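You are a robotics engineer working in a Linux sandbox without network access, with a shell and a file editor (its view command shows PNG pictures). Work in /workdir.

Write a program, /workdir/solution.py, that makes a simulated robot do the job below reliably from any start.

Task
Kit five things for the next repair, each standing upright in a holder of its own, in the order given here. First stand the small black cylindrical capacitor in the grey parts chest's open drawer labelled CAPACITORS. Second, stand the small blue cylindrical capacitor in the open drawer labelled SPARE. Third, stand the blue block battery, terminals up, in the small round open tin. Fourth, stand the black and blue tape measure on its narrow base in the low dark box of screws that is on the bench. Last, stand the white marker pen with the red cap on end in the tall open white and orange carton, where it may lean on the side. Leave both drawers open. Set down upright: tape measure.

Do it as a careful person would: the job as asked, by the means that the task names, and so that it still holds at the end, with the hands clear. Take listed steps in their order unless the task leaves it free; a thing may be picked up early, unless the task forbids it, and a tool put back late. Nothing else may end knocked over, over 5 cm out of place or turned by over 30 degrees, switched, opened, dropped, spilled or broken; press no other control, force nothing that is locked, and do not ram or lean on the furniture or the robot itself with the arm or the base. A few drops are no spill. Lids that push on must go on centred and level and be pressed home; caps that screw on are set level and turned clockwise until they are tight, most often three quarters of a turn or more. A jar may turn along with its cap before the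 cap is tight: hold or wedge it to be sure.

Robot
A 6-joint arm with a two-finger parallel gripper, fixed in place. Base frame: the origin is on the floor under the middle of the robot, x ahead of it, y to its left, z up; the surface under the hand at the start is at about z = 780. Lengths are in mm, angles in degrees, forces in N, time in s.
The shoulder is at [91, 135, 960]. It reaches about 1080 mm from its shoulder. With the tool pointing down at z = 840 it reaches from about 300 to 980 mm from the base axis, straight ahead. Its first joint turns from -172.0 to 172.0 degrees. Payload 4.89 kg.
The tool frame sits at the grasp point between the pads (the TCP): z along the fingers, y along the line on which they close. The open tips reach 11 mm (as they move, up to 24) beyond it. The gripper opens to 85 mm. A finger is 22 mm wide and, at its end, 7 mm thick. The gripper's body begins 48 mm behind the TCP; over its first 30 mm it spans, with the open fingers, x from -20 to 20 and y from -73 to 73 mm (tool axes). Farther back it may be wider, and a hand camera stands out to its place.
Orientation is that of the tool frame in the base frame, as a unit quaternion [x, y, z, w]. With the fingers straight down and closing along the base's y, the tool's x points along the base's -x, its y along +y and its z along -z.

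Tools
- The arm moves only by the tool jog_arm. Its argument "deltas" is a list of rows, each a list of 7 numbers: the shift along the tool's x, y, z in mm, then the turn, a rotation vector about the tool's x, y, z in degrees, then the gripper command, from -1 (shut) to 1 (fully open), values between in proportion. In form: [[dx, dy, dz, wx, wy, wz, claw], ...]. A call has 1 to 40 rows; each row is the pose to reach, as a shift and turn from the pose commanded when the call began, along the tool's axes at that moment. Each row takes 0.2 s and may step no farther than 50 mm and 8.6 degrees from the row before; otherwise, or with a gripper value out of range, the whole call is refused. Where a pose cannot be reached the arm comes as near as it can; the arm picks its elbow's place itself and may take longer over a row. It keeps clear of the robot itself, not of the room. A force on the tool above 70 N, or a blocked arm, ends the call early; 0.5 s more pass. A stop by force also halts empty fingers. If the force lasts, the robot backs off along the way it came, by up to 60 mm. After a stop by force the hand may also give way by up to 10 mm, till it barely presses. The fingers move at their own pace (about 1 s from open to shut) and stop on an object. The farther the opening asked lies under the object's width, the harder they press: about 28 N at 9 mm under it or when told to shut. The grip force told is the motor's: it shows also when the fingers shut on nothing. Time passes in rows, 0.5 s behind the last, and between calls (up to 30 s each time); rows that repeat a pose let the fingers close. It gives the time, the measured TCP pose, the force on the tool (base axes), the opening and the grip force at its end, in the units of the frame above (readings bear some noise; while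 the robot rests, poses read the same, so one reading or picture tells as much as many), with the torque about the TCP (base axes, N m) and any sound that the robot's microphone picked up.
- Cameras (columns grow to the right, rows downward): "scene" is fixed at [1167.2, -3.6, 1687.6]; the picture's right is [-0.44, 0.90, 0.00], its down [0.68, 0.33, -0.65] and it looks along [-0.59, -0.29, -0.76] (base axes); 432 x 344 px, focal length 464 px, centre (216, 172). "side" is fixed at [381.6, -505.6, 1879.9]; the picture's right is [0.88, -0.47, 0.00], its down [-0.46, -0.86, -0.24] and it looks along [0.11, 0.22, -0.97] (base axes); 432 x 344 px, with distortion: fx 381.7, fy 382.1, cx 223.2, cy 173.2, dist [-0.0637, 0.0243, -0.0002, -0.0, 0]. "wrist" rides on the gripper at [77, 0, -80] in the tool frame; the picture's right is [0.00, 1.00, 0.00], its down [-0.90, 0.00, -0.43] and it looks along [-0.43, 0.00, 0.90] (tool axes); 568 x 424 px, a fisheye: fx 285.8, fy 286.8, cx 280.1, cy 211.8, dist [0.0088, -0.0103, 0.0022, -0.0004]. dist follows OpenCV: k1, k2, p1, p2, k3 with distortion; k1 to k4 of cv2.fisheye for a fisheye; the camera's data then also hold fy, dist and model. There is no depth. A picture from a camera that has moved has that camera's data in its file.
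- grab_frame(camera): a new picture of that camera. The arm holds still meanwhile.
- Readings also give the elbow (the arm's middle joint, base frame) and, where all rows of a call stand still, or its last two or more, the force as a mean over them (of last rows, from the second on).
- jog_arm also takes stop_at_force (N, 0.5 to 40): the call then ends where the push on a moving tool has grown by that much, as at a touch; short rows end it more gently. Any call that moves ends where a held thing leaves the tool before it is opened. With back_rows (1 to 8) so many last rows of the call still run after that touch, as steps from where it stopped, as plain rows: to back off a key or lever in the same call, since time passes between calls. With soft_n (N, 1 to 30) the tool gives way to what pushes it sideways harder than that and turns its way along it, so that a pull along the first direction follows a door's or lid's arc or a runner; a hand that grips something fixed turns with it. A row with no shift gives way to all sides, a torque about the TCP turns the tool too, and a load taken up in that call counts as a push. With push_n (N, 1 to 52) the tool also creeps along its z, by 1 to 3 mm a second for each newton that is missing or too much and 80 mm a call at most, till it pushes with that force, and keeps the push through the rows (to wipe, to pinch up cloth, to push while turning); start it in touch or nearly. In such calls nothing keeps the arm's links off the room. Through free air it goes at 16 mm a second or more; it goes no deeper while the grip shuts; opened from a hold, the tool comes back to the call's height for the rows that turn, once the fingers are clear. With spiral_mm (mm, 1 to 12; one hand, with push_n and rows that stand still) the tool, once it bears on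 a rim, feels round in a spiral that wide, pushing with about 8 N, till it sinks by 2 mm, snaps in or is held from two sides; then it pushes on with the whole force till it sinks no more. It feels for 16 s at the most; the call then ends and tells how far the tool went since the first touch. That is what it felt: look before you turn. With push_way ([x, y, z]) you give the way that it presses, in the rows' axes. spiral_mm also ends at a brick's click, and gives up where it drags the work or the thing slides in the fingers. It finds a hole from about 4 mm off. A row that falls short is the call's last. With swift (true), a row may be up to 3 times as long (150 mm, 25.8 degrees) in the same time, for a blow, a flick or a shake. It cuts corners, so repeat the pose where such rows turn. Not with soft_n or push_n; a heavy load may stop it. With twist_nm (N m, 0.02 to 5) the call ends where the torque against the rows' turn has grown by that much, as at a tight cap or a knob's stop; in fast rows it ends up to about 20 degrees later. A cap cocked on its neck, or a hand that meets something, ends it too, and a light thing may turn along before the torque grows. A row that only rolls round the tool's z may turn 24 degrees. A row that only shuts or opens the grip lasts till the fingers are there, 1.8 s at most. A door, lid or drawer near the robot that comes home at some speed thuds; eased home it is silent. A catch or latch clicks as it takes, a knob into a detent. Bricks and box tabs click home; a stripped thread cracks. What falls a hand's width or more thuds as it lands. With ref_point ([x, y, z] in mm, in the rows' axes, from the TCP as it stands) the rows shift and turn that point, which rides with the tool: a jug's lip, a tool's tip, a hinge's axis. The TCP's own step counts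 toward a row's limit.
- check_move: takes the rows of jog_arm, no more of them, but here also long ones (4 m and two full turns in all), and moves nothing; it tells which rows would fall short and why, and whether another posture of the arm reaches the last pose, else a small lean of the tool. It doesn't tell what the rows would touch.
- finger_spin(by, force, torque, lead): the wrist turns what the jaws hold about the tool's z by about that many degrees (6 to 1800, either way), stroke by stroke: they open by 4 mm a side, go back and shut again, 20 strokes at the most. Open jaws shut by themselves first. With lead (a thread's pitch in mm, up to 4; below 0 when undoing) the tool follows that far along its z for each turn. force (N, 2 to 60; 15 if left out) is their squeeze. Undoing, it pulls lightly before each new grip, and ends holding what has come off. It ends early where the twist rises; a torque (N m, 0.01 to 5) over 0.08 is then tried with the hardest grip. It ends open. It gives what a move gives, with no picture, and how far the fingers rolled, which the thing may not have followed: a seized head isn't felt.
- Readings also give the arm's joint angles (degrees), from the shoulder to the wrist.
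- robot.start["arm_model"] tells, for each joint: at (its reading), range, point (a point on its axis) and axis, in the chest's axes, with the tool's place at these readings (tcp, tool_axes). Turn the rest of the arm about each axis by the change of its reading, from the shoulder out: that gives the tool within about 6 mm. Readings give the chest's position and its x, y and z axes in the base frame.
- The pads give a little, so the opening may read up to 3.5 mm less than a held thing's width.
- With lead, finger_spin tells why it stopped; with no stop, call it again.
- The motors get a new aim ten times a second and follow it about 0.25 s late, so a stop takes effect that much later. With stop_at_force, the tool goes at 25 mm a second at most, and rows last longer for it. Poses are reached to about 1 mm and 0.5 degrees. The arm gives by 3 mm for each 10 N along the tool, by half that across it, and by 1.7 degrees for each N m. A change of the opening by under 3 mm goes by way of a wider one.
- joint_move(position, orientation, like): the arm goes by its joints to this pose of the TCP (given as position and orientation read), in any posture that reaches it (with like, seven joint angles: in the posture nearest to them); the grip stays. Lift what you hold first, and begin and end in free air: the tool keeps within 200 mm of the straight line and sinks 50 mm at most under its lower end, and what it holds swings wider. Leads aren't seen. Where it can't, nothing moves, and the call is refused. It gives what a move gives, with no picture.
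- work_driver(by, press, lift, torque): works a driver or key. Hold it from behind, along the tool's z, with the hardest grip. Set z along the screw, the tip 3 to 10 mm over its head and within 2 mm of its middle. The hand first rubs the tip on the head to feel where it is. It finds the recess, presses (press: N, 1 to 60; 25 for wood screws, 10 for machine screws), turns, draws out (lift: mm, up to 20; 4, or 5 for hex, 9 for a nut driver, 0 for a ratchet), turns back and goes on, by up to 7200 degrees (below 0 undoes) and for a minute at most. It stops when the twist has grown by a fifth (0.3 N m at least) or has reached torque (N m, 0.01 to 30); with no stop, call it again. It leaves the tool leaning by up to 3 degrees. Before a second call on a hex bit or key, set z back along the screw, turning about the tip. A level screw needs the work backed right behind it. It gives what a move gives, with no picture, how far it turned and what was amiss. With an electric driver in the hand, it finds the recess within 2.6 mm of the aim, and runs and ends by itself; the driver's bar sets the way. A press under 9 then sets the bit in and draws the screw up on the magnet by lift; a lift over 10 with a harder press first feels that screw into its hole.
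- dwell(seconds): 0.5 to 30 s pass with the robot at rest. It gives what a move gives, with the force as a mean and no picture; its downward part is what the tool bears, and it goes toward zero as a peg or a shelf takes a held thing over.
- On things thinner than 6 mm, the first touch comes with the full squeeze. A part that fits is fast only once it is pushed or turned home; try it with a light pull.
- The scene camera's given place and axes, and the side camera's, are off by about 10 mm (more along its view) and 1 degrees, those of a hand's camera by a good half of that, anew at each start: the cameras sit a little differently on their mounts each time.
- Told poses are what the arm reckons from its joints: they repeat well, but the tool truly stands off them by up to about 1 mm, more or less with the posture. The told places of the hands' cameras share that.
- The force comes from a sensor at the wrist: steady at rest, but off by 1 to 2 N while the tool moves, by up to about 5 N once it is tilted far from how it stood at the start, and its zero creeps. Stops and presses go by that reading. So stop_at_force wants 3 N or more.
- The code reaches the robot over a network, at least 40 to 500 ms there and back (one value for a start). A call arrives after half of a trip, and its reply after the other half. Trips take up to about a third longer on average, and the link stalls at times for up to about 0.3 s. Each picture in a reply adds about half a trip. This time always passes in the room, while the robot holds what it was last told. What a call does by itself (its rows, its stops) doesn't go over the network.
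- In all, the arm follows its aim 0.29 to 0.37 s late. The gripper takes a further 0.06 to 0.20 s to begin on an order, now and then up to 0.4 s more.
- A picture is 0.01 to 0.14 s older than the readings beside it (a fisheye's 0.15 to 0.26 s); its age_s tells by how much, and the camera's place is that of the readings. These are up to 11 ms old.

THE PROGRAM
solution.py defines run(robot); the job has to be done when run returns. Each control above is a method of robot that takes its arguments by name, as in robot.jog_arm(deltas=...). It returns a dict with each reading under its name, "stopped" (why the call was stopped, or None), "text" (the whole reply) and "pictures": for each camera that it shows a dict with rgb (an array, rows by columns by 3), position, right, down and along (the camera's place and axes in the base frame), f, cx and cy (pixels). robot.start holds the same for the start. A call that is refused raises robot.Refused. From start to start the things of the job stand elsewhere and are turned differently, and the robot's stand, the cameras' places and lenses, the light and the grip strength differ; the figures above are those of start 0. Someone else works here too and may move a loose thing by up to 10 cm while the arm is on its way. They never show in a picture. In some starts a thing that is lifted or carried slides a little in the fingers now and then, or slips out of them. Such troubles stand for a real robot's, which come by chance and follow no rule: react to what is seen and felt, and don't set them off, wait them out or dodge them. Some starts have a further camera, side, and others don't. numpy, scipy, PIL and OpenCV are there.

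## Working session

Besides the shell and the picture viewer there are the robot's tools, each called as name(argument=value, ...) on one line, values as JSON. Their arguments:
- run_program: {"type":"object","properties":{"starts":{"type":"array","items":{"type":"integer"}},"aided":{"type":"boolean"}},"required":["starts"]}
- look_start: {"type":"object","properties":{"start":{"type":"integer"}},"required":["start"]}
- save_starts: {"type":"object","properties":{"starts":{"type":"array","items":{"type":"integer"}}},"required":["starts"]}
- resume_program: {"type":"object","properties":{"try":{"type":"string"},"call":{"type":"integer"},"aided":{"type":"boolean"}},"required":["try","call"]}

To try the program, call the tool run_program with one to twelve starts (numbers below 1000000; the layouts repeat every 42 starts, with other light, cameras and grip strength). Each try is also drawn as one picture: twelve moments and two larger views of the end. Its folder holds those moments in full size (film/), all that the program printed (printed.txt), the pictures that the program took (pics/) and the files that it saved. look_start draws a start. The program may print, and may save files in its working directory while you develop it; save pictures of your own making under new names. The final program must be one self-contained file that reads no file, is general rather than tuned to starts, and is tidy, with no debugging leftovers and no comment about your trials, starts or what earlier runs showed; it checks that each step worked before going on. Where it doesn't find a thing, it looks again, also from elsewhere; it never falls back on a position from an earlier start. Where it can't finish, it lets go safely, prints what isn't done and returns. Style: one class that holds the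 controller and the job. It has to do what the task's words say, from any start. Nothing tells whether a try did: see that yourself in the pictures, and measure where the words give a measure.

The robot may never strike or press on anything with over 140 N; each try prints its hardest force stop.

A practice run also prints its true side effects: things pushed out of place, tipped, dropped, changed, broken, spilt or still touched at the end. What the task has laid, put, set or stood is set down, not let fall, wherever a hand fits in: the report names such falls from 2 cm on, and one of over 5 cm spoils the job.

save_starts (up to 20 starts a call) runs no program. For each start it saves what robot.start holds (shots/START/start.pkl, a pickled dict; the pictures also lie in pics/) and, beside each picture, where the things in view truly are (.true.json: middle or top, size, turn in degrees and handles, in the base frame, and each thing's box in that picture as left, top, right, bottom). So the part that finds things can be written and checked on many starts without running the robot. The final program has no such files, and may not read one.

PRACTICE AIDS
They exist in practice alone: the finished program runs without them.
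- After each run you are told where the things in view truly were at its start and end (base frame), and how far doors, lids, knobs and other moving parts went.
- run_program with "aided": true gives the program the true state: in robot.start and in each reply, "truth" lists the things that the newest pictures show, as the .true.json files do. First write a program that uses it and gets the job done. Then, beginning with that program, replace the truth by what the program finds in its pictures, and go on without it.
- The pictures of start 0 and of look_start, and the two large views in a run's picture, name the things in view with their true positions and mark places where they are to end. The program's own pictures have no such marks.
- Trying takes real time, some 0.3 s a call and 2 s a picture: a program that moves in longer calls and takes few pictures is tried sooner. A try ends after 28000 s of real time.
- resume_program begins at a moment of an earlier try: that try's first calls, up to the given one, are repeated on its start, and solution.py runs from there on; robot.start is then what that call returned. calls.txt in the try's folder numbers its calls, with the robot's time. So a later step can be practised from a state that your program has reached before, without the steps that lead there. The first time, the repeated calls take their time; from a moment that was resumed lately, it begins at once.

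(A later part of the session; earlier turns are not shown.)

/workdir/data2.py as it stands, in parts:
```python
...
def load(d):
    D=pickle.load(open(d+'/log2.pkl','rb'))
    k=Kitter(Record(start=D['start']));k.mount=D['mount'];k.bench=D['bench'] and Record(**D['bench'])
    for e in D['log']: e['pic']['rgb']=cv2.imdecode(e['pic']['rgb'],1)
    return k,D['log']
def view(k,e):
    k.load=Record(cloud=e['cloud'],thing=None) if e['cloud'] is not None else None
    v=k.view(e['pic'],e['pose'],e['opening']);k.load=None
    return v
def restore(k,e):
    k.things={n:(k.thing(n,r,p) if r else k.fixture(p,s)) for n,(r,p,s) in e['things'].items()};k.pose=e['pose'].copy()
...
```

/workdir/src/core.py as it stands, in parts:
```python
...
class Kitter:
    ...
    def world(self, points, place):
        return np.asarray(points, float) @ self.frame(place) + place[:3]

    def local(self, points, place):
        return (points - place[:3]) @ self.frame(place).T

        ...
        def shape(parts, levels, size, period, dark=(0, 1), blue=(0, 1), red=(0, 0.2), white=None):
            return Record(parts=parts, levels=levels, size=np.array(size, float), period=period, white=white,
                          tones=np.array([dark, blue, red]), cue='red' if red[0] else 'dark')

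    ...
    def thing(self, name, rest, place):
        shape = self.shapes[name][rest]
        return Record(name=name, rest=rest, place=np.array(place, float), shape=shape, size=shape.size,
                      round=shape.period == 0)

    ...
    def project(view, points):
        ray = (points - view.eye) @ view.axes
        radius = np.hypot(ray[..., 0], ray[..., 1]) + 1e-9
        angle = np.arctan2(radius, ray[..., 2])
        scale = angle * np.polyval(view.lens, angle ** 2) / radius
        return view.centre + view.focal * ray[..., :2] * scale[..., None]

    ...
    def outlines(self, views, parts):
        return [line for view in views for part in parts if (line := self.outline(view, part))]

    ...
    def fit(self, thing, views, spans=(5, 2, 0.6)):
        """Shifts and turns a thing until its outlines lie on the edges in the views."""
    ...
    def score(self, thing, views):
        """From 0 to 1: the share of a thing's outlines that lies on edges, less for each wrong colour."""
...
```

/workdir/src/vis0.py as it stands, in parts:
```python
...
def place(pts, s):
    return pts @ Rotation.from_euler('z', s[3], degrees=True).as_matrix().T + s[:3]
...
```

```bash
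cd /workdir; sed -n 680,1000p src/core.py; cat src/tail.py; cat build.sh brief.sh show.sh data2.py ed.py
```

```text
        across, up = np.meshgrid(np.arange(-34, 34, 0.5), np.arange(142, 158, 0.5))
        label = self.sample(view.ink, self.project(view, self.world(np.dstack([0 * up - 50, across, up]), drawer)))
        strokes = label - cv2.morphologyEx(label, cv2.MORPH_OPEN, np.ones((1, 15), np.uint8))
        moments = cv2.moments(np.float32(strokes > 0.35 * np.percentile(strokes, 99)))
        return math.sqrt(moments['mu20'] / (moments['mu02'] + 1e-9))

    # Looking again

    def look_round(self, point, yaws):
        """Views of a point on the bench with the camera on the given headings, as far as the arm reaches."""
        views = []
        for yaw in yaws:
            poses = [np.r_[point[:2] - back * self.heading(yaw)[:2], point[2] + 190, yaw, tilt, 0]
                     for back, tilt in ((50, 0), (0, 0), (100, 15), (-40, -20))]
            pose = next((pose for pose in map(self.above, poses) if self.links(pose) is not None), None)
            if pose is not None:
                self.travel(pose)
                views.append(self.look())
        return views

    def seek(self, thing):
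        """Finds a thing anew: first round its last place, then all over the bench."""
        rests = [rest for rest, shape in self.shapes[thing.name].items() if shape.levels]
        near = np.r_[thing.place[:2], BENCH]
        if not self.load:
            self.grip = 85.0
        yaws = self.bearing(near) + np.array([-110, -15, 80])
        views = self.look_round(near, yaws if self.pose[3] < yaws[1] else yaws[::-1])
        found = self.sightings(thing.name, rests, views, self.around(near, 170), [thing])
        if not found or found[0].score < 0.7:
            views += [self.view(*shot) for shot in self.sweep()]
            found = (self.sightings(thing.name, rests, views, self.around(near, 260), [thing])
                     + self.sightings(thing.name, rests, views, self.strip(2), [thing]))
        best = max(found, key=lambda sighting: sighting.score, default=None)
        if best is None or best.score < 0.55:
            raise RuntimeError(f'the {thing.name} is nowhere to be seen')
        vars(thing).update(vars(best))
        if thing.rest != 'up' and thing.name != 'marker':
            self.face_top(thing, rests)

    def face_top(self, thing, rests):
        """Looks at a fallen thing from both ends and turns its heading toward its top."""
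        views = self.look_round(thing.place, self.yaws(thing.place, 90, thing.place[3]))
        found = self.sightings(thing.name, rests, views, self.around(thing.place, 40), [thing])
        if found:
            vars(thing).update(vars(found[0]))

    # Grasping

    def grasps(self, thing, plain=False):
        """Ways to take a thing: those from which it can be stood up, or if plain any from above."""
        length, width, height = thing.size
        ways = []
        if thing.rest == 'up' or plain:
            depth = GRIP_HEIGHT[thing.name] if thing.rest == 'up' else max(3, height - 20)
            tilt = 0 if plain else self.drawer_tilt(thing)
            for yaw in self.yaws(thing.place, 10 if thing.round else 90 if plain else 180, thing.place[3]):
                span = width if abs(self.wrap(yaw - thing.place[3], 180)) < 45 else length
                if span < 75 and (span == width or thing.rest == 'up'):
                    ways.append(([0, 0, depth + tilt / 5], yaw, tilt, span, 0))
        else:
            marker = thing.name == 'marker'
            for yaw in self.yaws(thing.place, 180 if marker else 360, thing.place[3]):
                end = math.copysign(1, math.cos(math.radians(yaw - thing.place[3])))
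                along = 49 if marker else max(10, length / 2.6) - length / 2
                for tilt, cost in ((-45, 0), (-38, 2), (-52, 2)) if marker else ((-52, 0), (-57, 1)):
                    lift = 2 + 11 * math.sin(math.radians(-tilt))
                    ways.append(([end * along, 0, lift], yaw, tilt, width, cost))
        options = []
        for aim, yaw, tilt, span, cost in ways:
            for spare, tight in ((20, 0), (10, 5)):
                option = Record(aim=aim, turn=yaw - thing.place[3], tilt=tilt, width=span, opening=min(span + spare, 85),
                                cost=cost + tight + abs(yaw - self.bench.place[3]) / 60, leaning=tilt < -20)
                option.pose = self.grasp_pose(thing, option)
                options.append(option)
        return self.choose(options, lambda option: option.opening, [thing])

    def grasp_pose(self, thing, grasp):
        pose = np.r_[self.world(grasp.aim, thing.place), thing.place[3] + grasp.turn, grasp.tilt, 0]
        pose[:3] -= self.axes(pose)[:, 2] * self.tip(grasp.width)
        return pose

    def drawer_tilt(self, thing):
        """The least outward tilt with which the hand reaches over a thing's holder, if that is a drawer."""
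        drawer = self.things[dict(STEPS)[thing.name]]
        if drawer.shape:
            return 0
        spot = self.world([-8, 0, 215], drawer.place)
        for tilt in range(0, 30, 5):
            if self.links(np.r_[spot, drawer.place[3], tilt, 0]) is not None:
                return tilt
        raise RuntimeError('the drawer is out of reach')

    def pick(self, thing, grasp):
        """Takes hold of a thing, checking on the way down that it and its neighbours are where they were."""
        self.grip = grasp.opening
        self.travel(grasp.pose)
        views = [self.look()]
        if not self.confirm(thing, views):
            raise InterruptedError(f'the {thing.name} is not where it was')
        pose = self.grasp_pose(thing, grasp)
        self.move(self.at_height(pose, self.pose[2]))
        if self.creep(pose[2] + 50):
            raise InterruptedError('something is in the way of the hand')
        self.move(self.pose)
        views.append(self.look())
        if not self.confirm(thing, views[1:]):
            raise InterruptedError(f'the {thing.name} is not where it was')
        self.fit(thing, views, (1.5, 0.5))
        pose = self.grasp_pose(thing, grasp)
        self.move(self.at_height(pose, self.pose[2]))
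        if self.creep(pose[2]):
            if self.pose[2] > pose[2] + 5:
                raise InterruptedError('something is in the way of the fingers')
            self.move(self.at_height(self.pose, self.pose[2] + 1.5))
        self.set_grip(0)
        if not -5 < self.reading['opening'] - grasp.width < 5:
            self.set_grip(grasp.opening)
            raise InterruptedError(f'the fingers did not close on the {thing.name}')
        length, width, height = thing.size
        body = np.linspace(self.block(0, width, 0, height) - [length / 2, 0, 0],
                           self.block(0, width, 0, height) + [length / 2, 0, 0], 2 + int(length / 20)).reshape(-1, 3)
        end = math.copysign(length / 2, -grasp.aim[0] if thing.name == 'marker' else -1)
        points = (self.world([[0, 0, 0], [end, 0, height / 2], *body], thing.place) - self.pose[:3]) @ self.axes(self.pose)
        points[:, 1] -= points[0, 1]
        self.load = Record(thing=thing, grasp=grasp, width=self.reading['opening'], underside=points[0], foot=points[1],
                           cloud=np.unique(points[2:], axis=0))
        self.move(self.at_height(self.pose, self.pose[2] + 25), pace=0.3)

    # Setting down

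    def placing(self, spot, yaw, raised, cost=0.0):
        """The option that sets the load on a spot, either as it was found or raised onto its foot."""
        load = self.load
        pose = np.r_[spot[:3], yaw, load.grasp.tilt + 90 * raised, 0]
        pose[:3] -= self.axes(pose) @ (load.foot if raised else load.underside)
        return Record(pose=pose, spot=np.array(spot[:3]), cost=cost + abs(yaw - self.pose[3]) / 60)

    def carry(self, goal):
        """Takes the load to above a pose, low and as far as may be over empty bench, turning it on the way."""
        stops = np.vstack([self.strip(30).reshape(-1, 3)[:, :2], self.pose[:2], goal[:2]])
        costs = 0
        for end, weight in ((self.pose[:2], 1.0), (goal[:2], 1.5)):
            line = np.insert(np.linspace(stops, end, 16, axis=1), 2, BENCH, axis=2)
            risk = np.exp(-np.maximum(self.room(line), 0) / 30)
            costs = costs + weight * np.linalg.norm(stops - end, axis=1) * (0.12 + risk.mean(1)) + 100 * risk[:, 0]
        for stop in stops[np.argsort(costs)]:
            poses = self.route(np.r_[stop, self.pose[2:]], np.r_[stop, goal[2:]], goal)
            if self.reachable(poses):
                self.move(*poses, pace=0.6)
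                return
        raise RuntimeError(f'there is no way to carry the {self.load.thing.name}')

    def lower(self, option, rest, spare):
        """Feels the load down onto its spot, lets go and draws the hand up."""
        load, z = self.load, option.pose[2]
        self.move(self.at_height(option.pose, self.pose[2]))
        touched = self.creep(z + 14, 5, 5) or self.creep(z - 8, 1.2, 4)
        if not touched or self.pose[2] > z + 18:
            raise InterruptedError(f'the {load.thing.name} did not come down on its place')
        self.load = None
        vars(load.thing).update(vars(self.thing(load.thing.name, rest, np.r_[option.spot, self.pose[3] - load.grasp.turn])))
        self.set_grip(load.grasp.width + spare)
        low = self.pose[2]
        if self.creep(low + 30):
            self.creep(low)
            self.set_grip(load.grasp.width + spare / 2)
            if self.creep(low + 30):
                raise RuntimeError('the fingers are caught')
        self.move(self.at_height(self.pose, low + 75), pace=0.4)

    def put_down(self, raised, accept=None):
        """Sets the load on a free spot of the bench, as it was found or raised onto its foot."""
        spots = self.strip(40).reshape(-1, 3)
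        costs = np.linalg.norm(spots[:, :2] - self.pose[:2], axis=1) / 50 - np.minimum(self.room(spots), 90) / 5
        roomy = self.room(spots) > self.load.thing.size[0] / 2 + 15
        options = [self.placing(spots[i], yaw, raised, costs[i])
                   for i in np.argsort(costs + 99 * ~roomy)[:min(roomy.sum(), 20)] for yaw in self.yaws(spots[i], 30)]
        option = self.choose(options, lambda _: self.load.width + 20, accept=accept)
        if option is None:
            raise RuntimeError('there is no free spot on the bench')
        self.carry(option.pose)
        self.lower(option, 'up' if raised else self.load.thing.rest, 14)

    def handy(self, option):
        """Whether the load, set down by an option, can be taken from there for the job."""
        load = self.load
        return self.grasps(self.thing(load.thing.name, load.thing.rest,
                                      np.r_[option.spot, option.pose[3] - load.grasp.turn])) is not None

    def put_in(self, holder):
        """Stands the load in its holder."""
        load = self.load
        if holder.shape:
            floor = [0, 0, 2.5]
            yaws = self.yaws(holder.place, holder.shape.period or 10, holder.place[3])
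        else:
            floor, yaws = [-8, 0, DRAWER_FLOOR], [holder.place[3]]
        option = self.choose([self.placing(self.world(floor, holder.place), yaw, load.grasp.leaning) for yaw in yaws],
                             lambda _: load.width + 6, [holder] if holder.shape else list(self.things.values()))
        if option is None:
            raise RuntimeError('the hand has no room at the holder')
        self.carry(option.pose)
        if holder.shape:
            before = holder.place[3]
            if not self.confirm(holder, [self.look()]):
                self.seek(holder)
                raise InterruptedError(f'the {holder.name} is not where it was')
            option = self.placing(self.world(floor, holder.place), option.pose[3] + holder.place[3] - before,
                                  load.grasp.leaning)
        self.lower(option, 'up', 5 if load.thing.name == 'battery' else 7)

    def stands(self, thing):
        """Looks whether a thing stands where it was set down."""
        for yaw in (0, 25):
            self.grip = 85.0 if yaw else self.grip
            self.travel(self.pose + [0, 0, 0, yaw, 0, 0] if self.links(self.pose + [0, 0, 0, yaw, 0, 0]) is not None
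                        else self.pose - [0, 0, 0, yaw, 0, 0])
            view = self.look()
            if thing.name in TELLTALE:
                cue, least = TELLTALE[thing.name]
                if self.shows(view, self.world(thing.shape.parts[0], thing.place), cue) > least:
                    return True
            else:
                found = self.sightings(thing.name, ['up', 'side'], [view], self.around(thing.place, 30), [thing])
                if found and found[0].rest == 'up' and found[0].score > 0.45:
                    return True
        return False

    # The job

    def stow(self, thing, holder):
        """One step of the job: gets a thing to stand in its holder, from wherever it is."""
        known = True
        for _ in range(12):
            try:
                if not self.load:
                    if not known:
                        self.seek(thing)
                    known = False
                    grasp = self.grasps(thing)
                    handy = grasp is not None
                    grasp = grasp or self.grasps(thing, plain=True)
                    if grasp is None:
                        raise RuntimeError(f'the hand has no room at the {thing.name}')
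                    self.pick(thing, grasp)
                if not handy:
                    self.put_down(False, self.handy)
                elif grasp.leaning and thing.name != 'marker':
                    self.put_down(True)
                else:
                    self.put_in(holder)
                    if self.stands(thing):
                        return
            except InterruptedError as trouble:
                print(f'Trying again: {trouble}.')
                self.creep(self.pose[2] + 30, force=20)
        raise RuntimeError(f'the {thing.name} would not go in')

    def withdraw(self):
        """Sets down whatever is still in the hand and takes the hand clear."""
        for _ in range(3):
            try:
                if self.load:
                    self.put_down(False)
                self.travel(self.pose)
                return
            except (InterruptedError, RuntimeError, self.robot.Refused) as trouble:
                print(f'While withdrawing: {trouble}.')

    def run(self):
        left = list(STEPS)
        try:
            self.survey()
            while left:
                self.stow(*(self.things[name] for name in left[0]))
                print('Done: {} in {}.'.format(*left.pop(0)))
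        except (InterruptedError, RuntimeError, self.robot.Refused) as trouble:
            print(f'Stopped: {trouble}. Not done: ' + '; '.join(f'{thing} in {holder}' for thing, holder in left) + '.')
        self.withdraw()


def run(robot):
    Kitter(robot).run()


# ---- development tail ----
import pickle, sys, time, traceback
np.set_printoptions(suppress=True, precision=1, linewidth=190)
DROP = {}
#CONFIG


class Dev(Kitter):
    def __init__(self, robot):
        self.log, self.true, self.seen_true, self.carries = [], {}, {}, {}
        super().__init__(robot)
        self.note(robot.start)
        self.keep(robot.start['pictures']['wrist'], 'start')
        self.drop = dict(DROP)

    def note(self, r):
        if 'truth' not in r: return
        names = {'block battery': 'battery', 'small tin': 'tin', 'tape measure': 'tape measure', 'box of wood screws': 'screw box', 'marker pen': 'marker', 'light bulb box': 'carton', 'capacitors drawer': 'CAPACITORS', 'spare drawer': 'SPARE'}
        self.raw = r['truth']
        caps = [x for x in r['truth'] if x['name'] == 'capacitor']
        if len(caps) == 2: self.true['black capacitor'], self.true['blue capacitor'] = caps
        elif caps:
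            k = [n for n in ('black capacitor', 'blue capacitor') if n in self.true]
            same = [n for n in k if self.true[n]['centre'] == caps[0]['centre']]
            if k and not same and getattr(self, 'current', '') in k: self.true[self.current] = caps[0]
        for x in r['truth']:
            if x['name'] in names and ('top' if 'drawer' in x['name'] else 'centre') in x: self.true[names[x['name']]] = x

    def keep(self, p, tag):
        p = dict(p); p['rgb'] = cv2.imencode('.png', p['rgb'])[1]
        self.log.append(dict(tag=tag, pic=p, pose=self.pose.copy(), opening=self.reading['opening'], true=dict(self.true), t=self.reading['time_s'], cloud=self.load.cloud if self.load else None, current=getattr(self, 'current', ''),
                             things={k: (getattr(t, 'rest', None), t.place.copy(), t.size) for k, t in self.things.items()}))

    def err(self, name):
        t, x = self.things.get(name), self.true.get(name)
        if t is None or x is None: return ''
        c = np.array(x.get('centre', x.get('top')))
        per = t.shape.period if t.shape else 90
        return 'ERR %s %.1f tilt %s' % (t.place[:2] - c[:2], self.wrap(t.place[3] - x.get('yaw', 0), per) if per else 0, x.get('tilt'))

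    def shoot(self):
        r = self.robot.grab_frame(camera='wrist')
        self.note(r)
        tag = '/'.join(f.name for f in traceback.extract_stack()[-4:-1] if f.name not in ('look', '<listcomp>'))
        self.keep(r['pictures']['wrist'], tag)
        print('  PIC', len(self.log) - 1, tag)
        return r['pictures']['wrist'], self.pose.copy(), self.reading['opening']

    def send(self, poses, **kw):
        try:
            return super().send(poses, **kw)
        finally:
            r = self.reading; self.note(r)
            print('    t%.1f' % r['time_s'], sys._getframe(2).f_code.co_name, sys._getframe(1).f_code.co_name, self.pose, 'off', (self.pose - poses[-1])[:3], 'F', r['ft_force'], 'w', r['opening'], (r['stopped'] or '')[:50], [l for l in r['text'].split('\n') if 'hear' in l] or '')

    def sightings(self, name, rests, views, points, skip=()):
        f = super().sightings(name, rests, views, points, skip)
        u = []
        for t in f:
            if all(np.linalg.norm(t.place[:2] - o.place[:2]) > 5 or t.rest != o.rest for o in u): u.append(t)
        print('  SEE', name, len(views), ' | '.join('%s %s %.2f' % (t.rest, t.place[[0, 1, 3]].round(), t.score) for t in u[:3]))
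        return f

    def confirm(self, thing, views):
        old = thing.place.copy()
        ok = super().confirm(thing, views)
        print('  CONFIRM', thing.name, ok, '%.2f' % self.score(thing, views), 'by', (thing.place - old)[[0, 1, 3]], self.err(thing.name))
        return ok

    def shows(self, view, points, cue):
        s = super().shows(view, points, cue); print('  SHOWS', cue, '%.3f' % s); return s

    def word_length(self, views, drawer):
        s = super().word_length(views, drawer); print('  WORD', drawer, '%.2f' % s); return s

    def survey(self):
        super().survey()
        print('BENCH', self.bench.place, self.bench.length, 'MOUNT', self.mount)
        for k, t in self.things.items(): print('THING', k, t.place, '%.2f' % getattr(t, 'score', 0), self.err(k))

    def seek(self, thing):
        super().seek(thing)
        print('SOUGHT', thing.name, thing.rest, thing.place, '%.2f' % thing.score, self.err(thing.name), self.true.get(thing.name, ''))

    def pick(self, thing, grasp):
        print('PICK', thing.name, thing.rest, grasp.pose, grasp.opening, 'gap %.1f' % self.gap(self.hand(grasp.opening) @ self.axes(grasp.pose).T + grasp.pose[:3], [thing]))
        super().pick(thing, grasp)

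    def carry(self, goal):
        name = self.load.thing.name
        super().carry(goal) if name not in self.drop else self.practice(goal, name)

    def practice(self, goal, name):
        height, tilt, roll = self.drop.pop(name)
        spots = self.strip(40).reshape(-1, 3)
        s = spots[np.argmax(np.minimum(self.room(spots), 100) - np.linalg.norm(spots[:, :2] - self.pose[:2], axis=1) / 20)]
        super().carry(np.r_[s[:2], self.pose[2:]])
        self.move(np.r_[s[:2], BENCH + height, self.pose[3], self.pose[4] + tilt, roll])
        print('PRACTICE DROP', name)
        load, self.load = self.load, None
        self.set_grip(85)
        self.move(np.r_[s[:2], BENCH + 200, self.pose[3], 0, 0])
        load.thing.place[:2] = s[:2]
        raise InterruptedError('practice drop')

    def lower(self, option, rest, spare):
        print('LOWER', self.load.thing.name, option.pose)
        super().lower(option, rest, spare)

    def stow(self, thing, holder):
        self.current = thing.name
        super().stow(thing, holder)
        print('TRUE', self.true.get(thing.name, ''))


def run(robot):
    job = Dev(robot)
    try:
        job.run()
    except Exception:
        traceback.print_exc(file=sys.stdout)
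    finally:
        pickle.dump(dict(log=job.log, mount=job.mount, bench=job.bench and vars(job.bench), start={k: v for k, v in robot.start.items() if k != 'pictures'}), open('log2.pkl', 'wb'))
        print('cpu', time.process_time())
        print('\n'.join(['.' * 99] * 0) + ' ' * 2600 + '.')
#!/bin/bash
# ./build.sh [python config line]  -> development build;  ./build.sh final -> the program alone
cd /workdir
if [ "$1" = final ]; then cp src/core.py solution.py; else cat src/core.py src/tail.py | sed "s/^#CONFIG/$1/" > solution.py; fi
python3 -m py_compile solution.py && wc -l solution.py
#!/bin/bash
# key lines of a try
grep -E "^(PICK|LOWER|SOUGHT|Done|Stopped|Trying|While|PRACTICE|Traceback|[A-Za-z]*Error|ENDS)|CONFIRM|SHOWS|stopped in|hear" $1/printed.txt | sed -e 's/stopped in row/STOP/; s/the force on the.*//; s/; the commanded.*//' | sed -E 's/ +/ /g' | cut -c1-${2:-130}
#!/bin/bash
grep -vE "^\.\.\." $1/printed.txt | sed -e 's/stopped in row/STOP/; s/the force on the tool changed.*//; s/; the commanded.*//; s/every row is in reach//' | sed -E 's/ +/ /g' | cut -c1-${2:-160}
import sys; sys.path.insert(0,'/workdir/src')
from core import *
import pickle,glob
np.set_printoptions(suppress=True, precision=2, linewidth=190)
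def load(d):
    D=pickle.load(open(d+'/log2.pkl','rb'))
    k=Kitter(Record(start=D['start']));k.mount=D['mount'];k.bench=D['bench'] and Record(**D['bench'])
    for e in D['log']: e['pic']['rgb']=cv2.imdecode(e['pic']['rgb'],1)
    return k,D['log']
def view(k,e):
    k.load=Record(cloud=e['cloud'],thing=None) if e['cloud'] is not None else None
    v=k.view(e['pic'],e['pose'],e['opening']);k.load=None
    return v
def restore(k,e):
    k.things={n:(k.thing(n,r,p) if r else k.fixture(p,s)) for n,(r,p,s) in e['things'].items()};k.pose=e['pose'].copy()
if __name__=='__main__':
    d,cols,scale=sys.argv[1],int(sys.argv[2]),float(sys.argv[3]);k,L=load(d);ims=[]
    for a in sys.argv[4:]:
        r=[int(x) for x in a.split('-')]
        for i in range(r[0],min(r[-1]+1,len(L))):
            im=cv2.resize(L[i]['pic']['rgb'][...,::-1],None,fx=scale,fy=scale,interpolation=cv2.INTER_AREA if scale<1 else cv2.INTER_CUBIC)
            cv2.putText(im,f"{i} {L[i]['tag'][-24:]}",(4,14),0,.45,(0,255,255),1);ims.append(im)
    while len(ims)%cols: ims.append(ims[0]*0)
    cv2.imwrite('/workdir/v/a.png',np.vstack([np.hstack(ims[i:i+cols]) for i in range(0,len(ims),cols)]))
class Ed:
    def __init__(s,f='/workdir/src/core.py'): s.f=f;s.s=open(f).read()
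    def rep(s,a,b):
        assert s.s.count(a)==1,(s.s.count(a),a);s.s=s.s.replace(a,b)
    def fun(s,name,new):
        import re
        m=re.search(r'(    @staticmethod\n)?    def %s\(.*?\n(?=\n    (def |@|# )|\n\ndef )'%name,s.s,re.S);assert m,name
        s.s=s.s[:m.start()]+new.strip('\n')+'\n'+s.s[m.end():] if new.strip() else s.s[:m.start()]+s.s[m.end()+1:]
    def __enter__(s): return s
    def __exit__(s,*a):
        if a[0] is None: open(s.f,'w').write(s.s)
```

```bash
cd /workdir; ./brief.sh runs/008_start1 | sed -n 60,140p; ls runs | tail -30
```

```text
PICK battery up [ 291.1 -235.7 834.4 -19.7 0. 0. ] 37.5 gap 74.4
 CONFIRM battery True 0.97 by [-0.4 -0.4 0. ] ERR [-1.3 -1.1] -0.7 tilt 0
 CONFIRM battery True 0.99 by [0. 0.4 0. ] ERR [-1.3 -0.7] -0.7 tilt 0
 CONFIRM tin True 0.86 by [-0.9 0. 0. ] ERR [-1.7 -0.1] 0.0 tilt 0
LOWER battery [ 377.9 -348.9 836.4 -15.5 0. 0. ]
 t625.8 lower creep [ 377.9 -348.7 835.4 -15.5 0.1 0.1] off [-0.3 0.2 7. ] F [0.0, -0.2, -0.1] w 17.7 STOP 16: 
 SHOWS blue 0.702
Done: battery in tin.
PICK tape measure up [717.9 1. 844.6 -3.5 0. 0. ] 52.0 gap 35.4
 CONFIRM tape measure True 0.58 by [2. 3. 0.] ERR [-0.1 2. ] 0.5 tilt 1
 CONFIRM tape measure False 0.58 by [0. 0. 0.] ERR [-0.1 2. ] 0.5 tilt 1
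Trying again: the tape measure is not where it was.
SOUGHT tape measure up [719.4 0.6 780. -4.2] 0.91 ERR [-0.6 -1.4] -0.2 tilt 1 {'name': 'tape measure', 'centre': [720.0, 2.0, 813.
PICK tape measure up [719.4 0.6 844.6 -4.2 0. 0. ] 52.0 gap 35.6
 CONFIRM tape measure True 0.57 by [0. 3. 0.] ERR [-0.6 1.6] -0.2 tilt 1
 CONFIRM tape measure False 0.52 by [0. 0. 0.] ERR [-0.6 1.6] -0.2 tilt 1
Trying again: the tape measure is not where it was.
SOUGHT tape measure up [719.2 0.5 780. -5. ] 0.89 ERR [-0.8 -1.5] -1.0 tilt 1 {'name': 'tape measure', 'centre': [720.0, 2.0, 813.
PICK tape measure up [719.2 0.5 844.6 -5. 0. 0. ] 52.0 gap 35.5
 CONFIRM tape measure True 0.59 by [0.5 3.5 1.5] ERR [-0.3 2. ] 0.5 tilt 1
 CONFIRM tape measure False 0.55 by [0. 0. 0.] ERR [-0.3 2. ] 0.5 tilt 1
Trying again: the tape measure is not where it was.
SOUGHT tape measure up [719.7 0.7 780. -4.2] 0.89 ERR [-0.3 -1.3] -0.2 tilt 1 {'name': 'tape measure', 'centre': [720.0, 2.0, 813.
PICK tape measure up [719.7 0.7 844.6 -4.2 0. 0. ] 52.0 gap 35.7
 CONFIRM tape measure False 0.75 by [0. 0. 0.] ERR [-0.3 -1.3] -0.2 tilt 1
Trying again: the tape measure is not where it was.
SOUGHT tape measure up [719.6 0.7 780. -4.2] 0.88 ERR [-0.4 -1.3] -0.2 tilt 1 {'name': 'tape measure', 'centre': [720.0, 2.0, 813.
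PICK tape measure up [719.6 0.7 844.6 -4.2 0. 0. ] 52.0 gap 35.6
 CONFIRM tape measure True 0.60 by [0.4 3.4 0.7] ERR [-0.1 2.1] 0.6 tilt 1
 CONFIRM tape measure True 0.57 by [ 0. -0.2 -0.2] ERR [-0.1 1.8] 0.4 tilt 1
 t759.2 carry move [587.8 -60. 874.7 -3.4 0. 0.1] off [ 57.7 153.8 -44. ] F [-0.3, 0.0, 0.1] w 0.0 STOP 12: the held thing left th
Trying again: the tape measure slipped out of the fingers.
SOUGHT tape measure up [627.2 -44.2 780. -1.7] 0.96 ERR [-0.8 -0.2] 1.3 tilt 1 {'name': 'tape measure', 'centre': [628.0, -44.0, 8
PICK tape measure up [627.2 -44.2 844.6 -1.7 0. 0. ] 52.0 gap 22.4
 CONFIRM tape measure True 0.59 by [-0.4 2.4 -0.7] ERR [-1.1 2.1] 0.6 tilt 1
 CONFIRM tape measure True 0.57 by [1. 0. 0.] ERR [-0.1 2.1] 0.6 tilt 1
 CONFIRM screw box True 0.68 by [ 0. -1.8 0. ] ERR [-1.8 -1.6] -0.1 tilt 0
LOWER tape measure [ 530.2 -215.6 847.6 -45.1 0. 0. ]
 t809.3 lower creep [ 530.6 -215.6 855.6 -45. -0.1 0. ] off [ 0.2 -0.1 16. ] F [0.0, 0.6, -2.4] w 32.0 STOP 8: 
 SHOWS blue 0.116
Done: tape measure in screw box.
PICK marker side [730. 160.7 807.4 0.8 0. 0. ] 38.0 gap 195.4
 CONFIRM marker True 0.97 by [1. 1.4 0.3] ERR [-0. 1.1] 0.1 tilt 0
 CONFIRM marker True 0.74 by [-0.8 0.2 -0.2] ERR [-0.8 1.3] -0.1 tilt 0
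LOWER marker [579.9 -67.1 807.1 0. 0. 0. ]
 t849.0 lower creep [580.1 -66.9 807.4 0.2 0.2 -0.1] off [ 0.6 -0.2 8.3] F [0.0, -0.3, 1.2] w 16.3 STOP 14: 
SOUGHT marker side [580.7 -67. 780. 0.1] 0.96 ERR [-0.3 1. ] 0.1 tilt 0 {'name': 'marker pen', 'centre': [581.0, -68.0, 789.0], 's
PICK marker side [ 514.4 -67.1 807. -179.9 -45. 0. ] 38.0 gap 34.2
 CONFIRM marker True 1.00 by [ 1.4 -0.4 0. ] ERR [1. 0.6] 0.1 tilt 0
 CONFIRM marker True 0.75 by [-1.6 0.4 0.3] ERR [-0.6 1. ] 0.5 tilt 0
 CONFIRM carton True 0.95 by [0.4 0.4 0. ] ERR [ 1.4 -0.1] 0.5 tilt 0
LOWER marker [ 699.5 -129.5 916.1 -135.5 45. 0. ]
 t910.4 lower creep [ 699.8 -129.5 917.8 -135.1 45.3 0.1] off [-0. 0. 9.7] F [-0.6, 2.5, -0.2] w 16.8 STOP 14: 
 SHOWS red 0.136
Done: marker in carton.
003_start0
004_start0
004_start1
004_start5
005_start10
005_start2
005_start3
005_start4
005_start6
005_start7
005_start8
005_start9
006_start0
006_start1
007_start0
008_start0
008_start1
```

```bash
cd /workdir; grep -E "PIC|SEE" runs/008_start1/printed.txt | cut -c1-170 | sed -n 1,170p
```

```text
  PIC 1 run/survey/survey
  PIC 2 survey/survey/sweep
  PIC 3 survey/survey/sweep
  PIC 4 survey/survey/sweep
  PIC 5 survey/survey/sweep
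  PIC 6 survey/survey/sweep
  PIC 7 survey/survey/sweep
  PIC 8 survey/survey/sweep
  PIC 9 run/survey/survey
  PIC 10 run/survey/survey
  SEE chest 2 up [ 682. -733.  -45.] 0.80 | up [ 702. -658.   44.] 0.45 | up [ 609. -659.  -45.] 0.42
  SEE knob 2 up [ 476. -661.  -45.] 0.90 | up [ 610. -526.  -45.] 0.82 | up [ 618. -530.  -45.] 0.65
  SEE black capacitor 9 up [419. -97. -45.] 0.88 | up [ 584. -229.  -45.] 0.72 | up [ 480. -199.  -45.] 0.68
  SEE blue capacitor 9 up [ 386. -229.  -45.] 0.91 | up [ 297. -239.  -45.] 0.74 | up [419. -97. -45.] 0.63
  SEE battery 9 up [ 291. -236.  -20.] 0.92 | up [ 292. -241.   61.] 0.75 | up [ 295. -232.   79.] 0.58
  SEE tin 9 up [ 379. -349.  -45.] 0.99 | up [ 499. -201.  -45.] 0.61 | up [ 515. -186.  -45.] 0.61
  SEE tape measure 9 up [718.   1.  -3.] 0.95 | up [715.  -3. -43.] 0.67 | up [ 507. -190.   45.] 0.61
  SEE screw box 9 up [ 530. -214.  -45.] 0.93 | up [ 523. -221.  -45.] 0.60 | up [ 540. -204.  -47.] 0.53
  SEE marker 9 side [730. 161.   1.] 0.98 | side [ 417. -558.  284.] 0.64 | side [ 401. -578.  -21.] 0.64
  SEE carton 9 up [ 686. -143.  -45.] 0.97 | up [928. -70. -38.] 0.79 | up [ 854. -152.   22.] 0.52
PICK black capacitor up [418.7 -96.8 809.5 -45.5   0.    0. ] 36.0 gap 49.5
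  PIC 11 pick/pick
  SEE black capacitor 1 up [419. -97. -46.] 1.00 | up [ 328. -127.  -46.] 0.47 | up [ 353. -103.  -46.] 0.42
  PIC 12 pick/pick
  SEE black capacitor 1 up [419. -96. -46.] 0.97 | up [409. -89. -46.] 0.49 | up [ 349. -103.  -46.] 0.47
  PIC 13 seek/look_round
  PIC 14 seek/look_round
  PIC 15 seek/look_round
  SEE black capacitor 3 side [ 493. -325.  -23.] 1.00 | side [ 498. -327.  -23.] 0.70 | side [ 488. -323.  -24.] 0.68
  PIC 16 face_top/look_round
  PIC 17 face_top/look_round
  PIC 18 face_top/look_round
  PIC 19 face_top/look_round
  SEE black capacitor 4 side [ 493. -325.  -23.] 0.99 | side [ 490. -332.  -24.] 0.64 | up [ 498. -327.  -46.] 0.60
PICK black capacitor side [ 493.  -325.3  807.5  -23.4    0.     0. ] 36.0 gap 13.8
  PIC 20 pick/pick
  SEE black capacitor 1 side [ 493. -325.  -23.] 0.99 | side [ 486. -322.  -22.] 0.62 | side [ 474. -425.   43.] 0.61
  PIC 21 pick/pick
  SEE black capacitor 1 side [ 491. -222.  133.] 0.65 | side [ 471. -432.   76.] 0.52 | side [ 466. -446.   48.] 0.51
  PIC 22 seek/look_round
  PIC 23 seek/look_round
  PIC 24 seek/look_round
  SEE black capacitor 3 side [ 525. -400.  123.] 0.99 | side [ 693. -301.  136.] 0.71 | side [ 527. -508.  -29.] 0.68
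  PIC 25 face_top/look_round
  PIC 26 face_top/look_round
  PIC 27 face_top/look_round
  SEE black capacitor 3 side [ 526. -401.  119.] 0.98 | side [ 520. -392.  122.] 0.62 | up [ 523. -396.  -46.] 0.57
PICK black capacitor side [ 526.1 -400.7  807.5  -60.8    0.     0. ] 36.0 gap 53.3
  PIC 28 pick/pick
  SEE black capacitor 1 side [ 525. -400.  122.] 0.96 | side [ 519. -391.  -57.] 0.62 | side [ 590. -466.   59.] 0.56
  PIC 29 pick/pick
  SEE black capacitor 1 side [ 525. -400.  123.] 0.93 | side [ 519. -391.  -56.] 0.61 | side [ 583. -457.  -43.] 0.49
  PIC 30 seek/look_round
  PIC 31 seek/look_round
  PIC 32 seek/look_round
  SEE black capacitor 3 side [ 296. -439.  123.] 1.00 | up [ 296. -437.  -45.] 0.63 | side [ 292. -434.  123.] 0.61
  PIC 33 face_top/look_round
  PIC 34 face_top/look_round
  PIC 35 face_top/look_round
  PIC 36 face_top/look_round
  SEE black capacitor 4 side [ 296. -440.  -57.] 0.99 | up [ 299. -444.  -46.] 0.61 | side [ 293. -435.  124.] 0.60
PICK black capacitor side [ 305.2 -454.   805.7  -56.5  -52.     0. ] 36.0 gap 17.1
  PIC 37 pick/pick
  SEE black capacitor 1 side [ 296. -439.  122.] 1.00 | side [ 298. -443.  122.] 0.75 | side [ 159. -447.  -44.] 0.56
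  PIC 38 pick/pick
  SEE black capacitor 1 side [ 296. -439.  123.] 0.96 | side [ 293. -434.  122.] 0.58 | side [ 302. -439.  123.] 0.48
  PIC 39 seek/look_round
  PIC 40 seek/look_round
  PIC 41 seek/look_round
  SEE black capacitor 3 side [ 295. -357.   38.] 1.00 | side [ 300. -354.   37.] 0.63 | up [ 291. -361.  -45.] 0.62
  PIC 42 face_top/look_round
  PIC 43 face_top/look_round
  PIC 44 face_top/look_round
  PIC 45 face_top/look_round
  SEE black capacitor 4 side [ 296. -357.   38.] 1.00 | side [ 290. -362.   40.] 0.63 | up [ 292. -361.  -46.] 0.61
PICK black capacitor side [ 296.  -356.9  807.5   37.7    0.     0. ] 36.0 gap 31.5
  PIC 46 pick/pick
  SEE black capacitor 1 side [ 296. -358.   38.] 0.99 | side [ 396. -325.    7.] 0.81 | side [ 288. -364.   40.] 0.65
  PIC 47 pick/pick
  SEE black capacitor 1 side [ 295. -358.   39.] 0.97 | side [ 291. -361.   41.] 0.72 | side [ 300. -354.   38.] 0.64
  PIC 48 seek/look_round
  PIC 49 seek/look_round
  PIC 50 seek/look_round
  SEE black capacitor 3 side [ 267. -375.   60.] 1.00 | up [ 270. -370.  -45.] 0.53 | up [ 263. -382.  -45.] 0.52
  PIC 51 face_top/look_round
  PIC 52 face_top/look_round
  PIC 53 face_top/look_round
  PIC 54 face_top/look_round
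  SEE black capacitor 4 side [ 267. -376.   60.] 1.00 | up [ 264. -380.  -46.] 0.60 | up [ 269. -370.  -46.] 0.59
PICK black capacitor side [ 275.1 -361.   805.7   59.8  -52.     0. ] 36.0 gap 8.5
  PIC 55 pick/pick
  SEE black capacitor 1 side [ 266. -376.   59.] 1.00 | side [ 273. -368.   40.] 0.60 | side [ 272. -374.  -31.] 0.56
  PIC 56 pick/pick
  SEE black capacitor 1 side [ 266. -375.   59.] 0.95 | side [ 259. -378.  -30.] 0.44 | side [ 278. -364.   36.] 0.40
  PIC 57 seek/look_round
  PIC 58 seek/look_round
  PIC 59 seek/look_round
  SEE black capacitor 3 side [ 239. -360.    4.] 1.00 | up [ 243. -360.  -45.] 0.70 | side [ 239. -368.    3.] 0.60
  PIC 60 face_top/look_round
  PIC 61 face_top/look_round
  PIC 62 face_top/look_round
  SEE black capacitor 3 side [ 239. -360.    4.] 1.00 | up [ 234. -361.  -46.] 0.65 | up [ 245. -360.  -46.] 0.63
PICK black capacitor side [ 239.  -359.9  807.5    4.2    0.     0. ] 36.0 gap 58.2
  PIC 63 pick/pick
  SEE black capacitor 1 side [ 238. -360.    4.] 1.00 | side [ 239. -368.    6.] 0.64 | side [ 244. -360.    4.] 0.63
  PIC 64 pick/pick
  SEE black capacitor 1 side [ 238. -360.    4.] 1.00 | side [ 359. -344.   67.] 0.54 | side [ 248. -359.    4.] 0.48
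  PIC 65 seek/look_round
  PIC 66 seek/look_round
  PIC 67 seek/look_round
  SEE black capacitor 3 side [ 267. -376.  -29.] 1.00 | up [ 262. -374.  -45.] 0.54 | up [ 273. -381.  -45.] 0.54
  PIC 68 face_top/look_round
  PIC 69 face_top/look_round
  PIC 70 face_top/look_round
  PIC 71 face_top/look_round
  SEE black capacitor 4 side [ 268. -377.  -29.] 1.00 | up [ 272. -379.  -46.] 0.63 | up [ 262. -374.  -46.] 0.57
PICK black capacitor side [ 282.7 -385.1  805.7  -29.4  -52.     0. ] 36.0 gap 8.5
  PIC 72 pick/pick
  SEE black capacitor 1 side [ 267. -376.  -29.] 1.00 | side [ 273. -380.  -33.] 0.56 | side [ 259. -375.   39.] 0.40
  PIC 73 pick/pick
  SEE black capacitor 1 side [ 267. -376.  -29.] 0.97 | side [ 263. -383.  -29.] 0.60 | side [ 276. -381.  -31.] 0.52
  PIC 74 seek/look_round
  PIC 75 seek/look_round
  PIC 76 seek/look_round
  SEE black capacitor 3 up [ 266. -376.  -45.] 1.00 | side [ 261. -376.   13.] 0.61 | side [ 270. -375.   11.] 0.61
PICK black capacitor up [ 265.8 -376.   809.5  -45.5    0.     0. ] 36.0 gap 39.4
  PIC 77 pick/pick
  SEE black capacitor 1 up [ 265. -376.  -46.] 0.99 | up [ 270. -380.  -46.] 0.60 | up [ 357. -364.  -46.] 0.33
  PIC 78 pick/pick
  SEE black capacitor 1 up [ 265. -375.  -46.] 0.99 | up [ 365. -333.  -46.] 0.45 | up [ 254. -368.  -46.] 0.35
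  PIC 79 stow/stands
  SEE black capacitor 1 up [ 651. -568.  -46.] 0.92 | side [ 653. -567.  121.] 0.65 | side [ 649. -574.   79.] 0.65
PICK blue capacitor up [ 386.4 -229.5  809.5  -45.5    0.     0. ] 36.0 gap 29.0
  PIC 80 pick/pick
  SEE blue capacitor 1 up [ 387. -229.  -45.] 1.00 | up [ 281. -241.  -45.] 0.86 | up [ 293. -245.  -45.] 0.80
  PIC 81 pick/pick
  SEE blue capacitor 1 up [ 387. -229.  -45.] 0.99 | up [ 301. -225.  -45.] 0.47 | up [ 289. -254.  -45.] 0.47
  PIC 82 stow/stands
  SEE blue capacitor 1 up [ 517. -703.  -46.] 0.89 | side [ 515. -709.   80.] 0.65 | up [ 522. -707.  -46.] 0.42
PICK battery up [ 291.1 -235.7  834.4  -19.7    0.     0. ] 37.5 gap 74.4
  PIC 83 pick/pick
  SEE battery 1 up [ 291. -236.  -20.] 0.98 | up [ 296. -238.  -20.] 0.68 | up [ 285. -239.   66.] 0.64
  PIC 84 pick/pick
  SEE battery 1 up [ 291. -236.  -20.] 0.99 | up [ 285. -234.  -18.] 0.59 | up [ 297. -233.   62.] 0.52
  PIC 85 stow/put_in
  SEE tin 1 up [ 378. -348.  -46.] 0.88 | up [ 370. -350.  -46.] 0.38 | up [ 391. -352.  -46.] 0.34
  PIC 86 stow/stands
PICK tape measure up [717.9   1.  844.6  -3.5   0.    0. ] 52.0 gap 35.4
  PIC 87 pick/pick
  SEE tape measure 1 up [720.   4.  -3.] 0.62 | up [716.  -8. -26.] 0.46 | up [720.  -5.  29.] 0.43
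  PIC 88 pick/pick
  SEE tape measure 1 up [720.  -1.  -8.] 0.67 | up [718.   5.  -2.] 0.59 | up [733.   2. -10.] 0.39
  PIC 89 seek/look_round
  PIC 90 seek/look_round
  PIC 91 seek/look_round
  SEE tape measure 3 up [719.   1.  -4.] 0.91 | side [719. -15. 268.] 0.58 | side [718.   7.  92.] 0.57
PICK tape measure up [719.4   0.6 844.6  -4.2   0.    0. ] 52.0 gap 35.6
  PIC 92 pick/pick
  SEE tape measure 1 up [719.   4.  -4.] 0.57 | up [718.  -6. -18.] 0.55 | up [ 725. -110.  -48.] 0.41
  PIC 93 pick/pick
  SEE tape measure 1 up [720.   1.  -5.] 0.69 | up [734.   2. -10.] 0.38 | up [743.   2.  -9.] 0.32
  PIC 94 seek/look_round
  PIC 95 seek/look_round
  PIC 96 seek/look_round
  SEE tape measure 3 up [719.   0.  -5.] 0.89 | side [719. -15. 268.] 0.57 | side [720.  10.  85.] 0.56
PICK tape measure up [719.2   0.5 844.6  -5.    0.    0. ] 52.0 gap 35.5
  PIC 97 pick/pick
  SEE tape measure 1 up [718.  -1.  -7.] 0.71 | up [717.  -6. -19.] 0.52 | up [ 725. -109.  -46.] 0.39
  PIC 98 pick/pick
  SEE tape measure 1 up [720.   0.  -6.] 0.68 | up [716.  -9. -28.] 0.41 | up [725. -11.  87.] 0.40
```

```bash
cd /workdir; cat > ov.py <<'EOF'
# overlay of a thing (truth-placed) on logged pictures:  ov.py run name scale half idx...
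from data2 import *
def truth_thing(k,e,name,rest='up'):
    x=e['true'][name]; c=x['centre']
    return k.thing(name,rest,[c[0],c[1],780,x.get('yaw',0)])
def tile(k,e,t,half=70,scale=3,draw=True,v=None):
    v=v or view(k,e)
    c=k.project(v,t.place[:3]+[0,0,t.size[2]/2])
    im=cv2.copyMakeBorder(e['pic']['rgb'][...,::-1],300,300,300,300,0)
    x0,y0=int(c[0])-half,int(c[1])-half
    x0=min(max(x0,-300),568+300-2*half);y0=min(max(y0,-300),424+300-2*half)
    im=cv2.resize(im[y0+300:y0+300+2*half,x0+300:x0+300+2*half],None,fx=scale,fy=scale,interpolation=cv2.INTER_CUBIC)
    if draw:
        for l in k.outlines([v],[k.world(p,t.place) for p in t.shape.parts]):
            for p in l.pixels: cv2.circle(im,tuple(np.int32((p-[x0,y0]+.5)*scale)),1,(0,255,0),-1)
    return im
def save(ims,cols):
    while len(ims)%cols: ims.append(ims[0]*0)
    cv2.imwrite('/workdir/v/a.png',np.vstack([np.hstack(ims[i:i+cols]) for i in range(0,len(ims),cols)]))
if __name__=='__main__':
    k,L=load(sys.argv[1]);name=sys.argv[2];ims=[]
    for a in sys.argv[5:]:
        e=L[int(a)];t=truth_thing(k,e,name);print(a,e['tag'],'%.2f'%k.score(t,[view(k,e)]))
        ims.append(tile(k,e,t,int(sys.argv[4]),float(sys.argv[3])))
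    save(ims,3)
EOF
python3 ov.py runs/008_start1 "tape measure" 2 100 87 88 89 90 91 93
```

```text
87 pick/pick 0.75
88 pick/pick 0.65
89 seek/look_round 0.82
90 seek/look_round 0.88
91 seek/look_round 1.00
93 pick/pick 0.62
```

View /workdir/v/a.png

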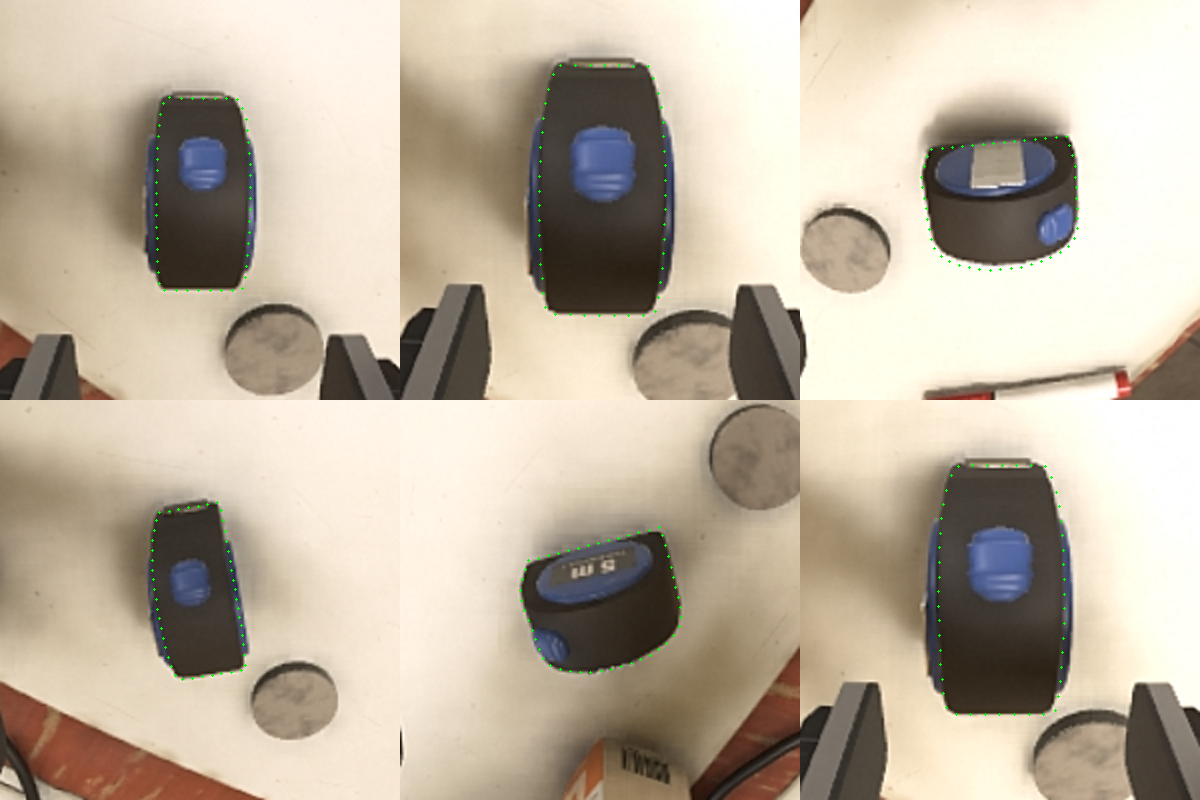

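```bash
cd /workdir; cat > t6.py <<'EOF'
from ov import *
import itertools
S=[]
for d in ('runs/008_start0','runs/008_start1'):
    k,L=load(d)
    for i,e in enumerate(L):
        if e['current']=='tape measure' and e['cloud'] is None and 'stands' not in e['tag'] or (2<=i<=8):
            t=truth_thing(k,e,'tape measure');v=view(k,e)
            if k.outlines([v],[k.world(t.shape.parts[0],t.place)]): S.append((k,e,v))
print(len(S))
def model(hw,r,dw,zc,L=34.6):
    arch = [(L * math.cos(a), 33 + 33.3 * math.sin(a)) for a in np.linspace(0, math.pi, 13)]
    case = np.array([(x, y, z) for x, z in [(-L, 0), (L, 0)] + arch for y in (-hw, hw)])
    disc=np.array([(r*math.cos(a),y,zc+r*math.sin(a)) for a in np.linspace(0,2*math.pi,17)[:-1] for y in (-dw,dw)])
    return np.vstack([case,disc])
for hw,r,dw,zc in itertools.product((14.8,15.4),(22,26),(17,17.8,18.6),(33,)):
    sc=[];er=[]
    for k,e,v in S:
        t=truth_thing(k,e,'tape measure');p=t.place.copy();t.shape.parts=[model(hw,r,dw,zc)]
        k.fit(t,[v],(4,1.5,.5));sc.append(k.score(t,[v]))
        if 'pick' in e['tag']: er.append(np.r_[k.local(t.place[:3],p)[:2],t.place[3]-p[3]])
    print(hw,r,dw,zc,'%.2f %.2f'%(np.mean(sc),np.min(sc)),'pick %.2f'%np.mean([s for s,(k,e,v) in zip(sc,S) if 'pick' in e['tag']]),np.mean(er,0),np.std(er,0))
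EOF
python3 t6.py
```

```text
39
14.8 22 17 33 0.81 0.44 pick 0.60 [ 0.37 -2.07  1.96] [0.32 0.24 0.89]
14.8 22 17.8 33 0.88 0.50 pick 0.74 [ 0.55 -1.25  2.15] [0.28 0.31 1.3 ]
14.8 22 18.6 33 0.93 0.70 pick 0.92 [ 0.45 -0.06  0.81] [0.21 0.45 0.57]
14.8 26 17 33 0.86 0.49 pick 0.69 [ 0.44 -1.31  1.78] [0.37 0.53 1.03]
14.8 26 17.8 33 0.92 0.67 pick 0.86 [ 0.26 -0.32  0.8 ] [0.32 0.54 0.46]
14.8 26 18.6 33 0.95 0.73 pick 0.96 [0.45 0.35 0.22] [0.22 0.21 0.29]
15.4 22 17 33 0.83 0.51 pick 0.62 [ 0.36 -1.43  2.43] [0.31 1.42 1.56]
15.4 22 17.8 33 0.88 0.55 pick 0.75 [ 0.44 -0.79  2.89] [0.25 1.12 0.98]
15.4 22 18.6 33 0.93 0.73 pick 0.91 [ 0.36 -0.07  1.31] [0.31 0.46 0.61]
15.4 26 17 33 0.86 0.54 pick 0.70 [ 0.32 -0.95  1.92] [0.32 1.11 1.4 ]
15.4 26 17.8 33 0.92 0.72 pick 0.86 [ 0.31 -0.26  1.15] [0.31 0.56 0.65]
15.4 26 18.6 33 0.94 0.72 pick 0.95 [0.44 0.33 0.55] [0.28 0.17 0.53]
```

```bash
cd /workdir; cat > t7.py <<'EOF'
from ov import *
k,L=load('runs/008_start1');ims=[]
for i in (16,17,18,19,33,34,35,36,37,38,55,56,72,73,28,29,46,47):
    e=L[i];restore(k,e);t=k.things['black capacitor']
    im=tile(k,e,t,25,4,False);cv2.putText(im,str(i),(3,14),0,.5,(0,0,255));ims.append(im)
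save(ims,6)
EOF
python3 t7.py
```

```text
(no output)
```

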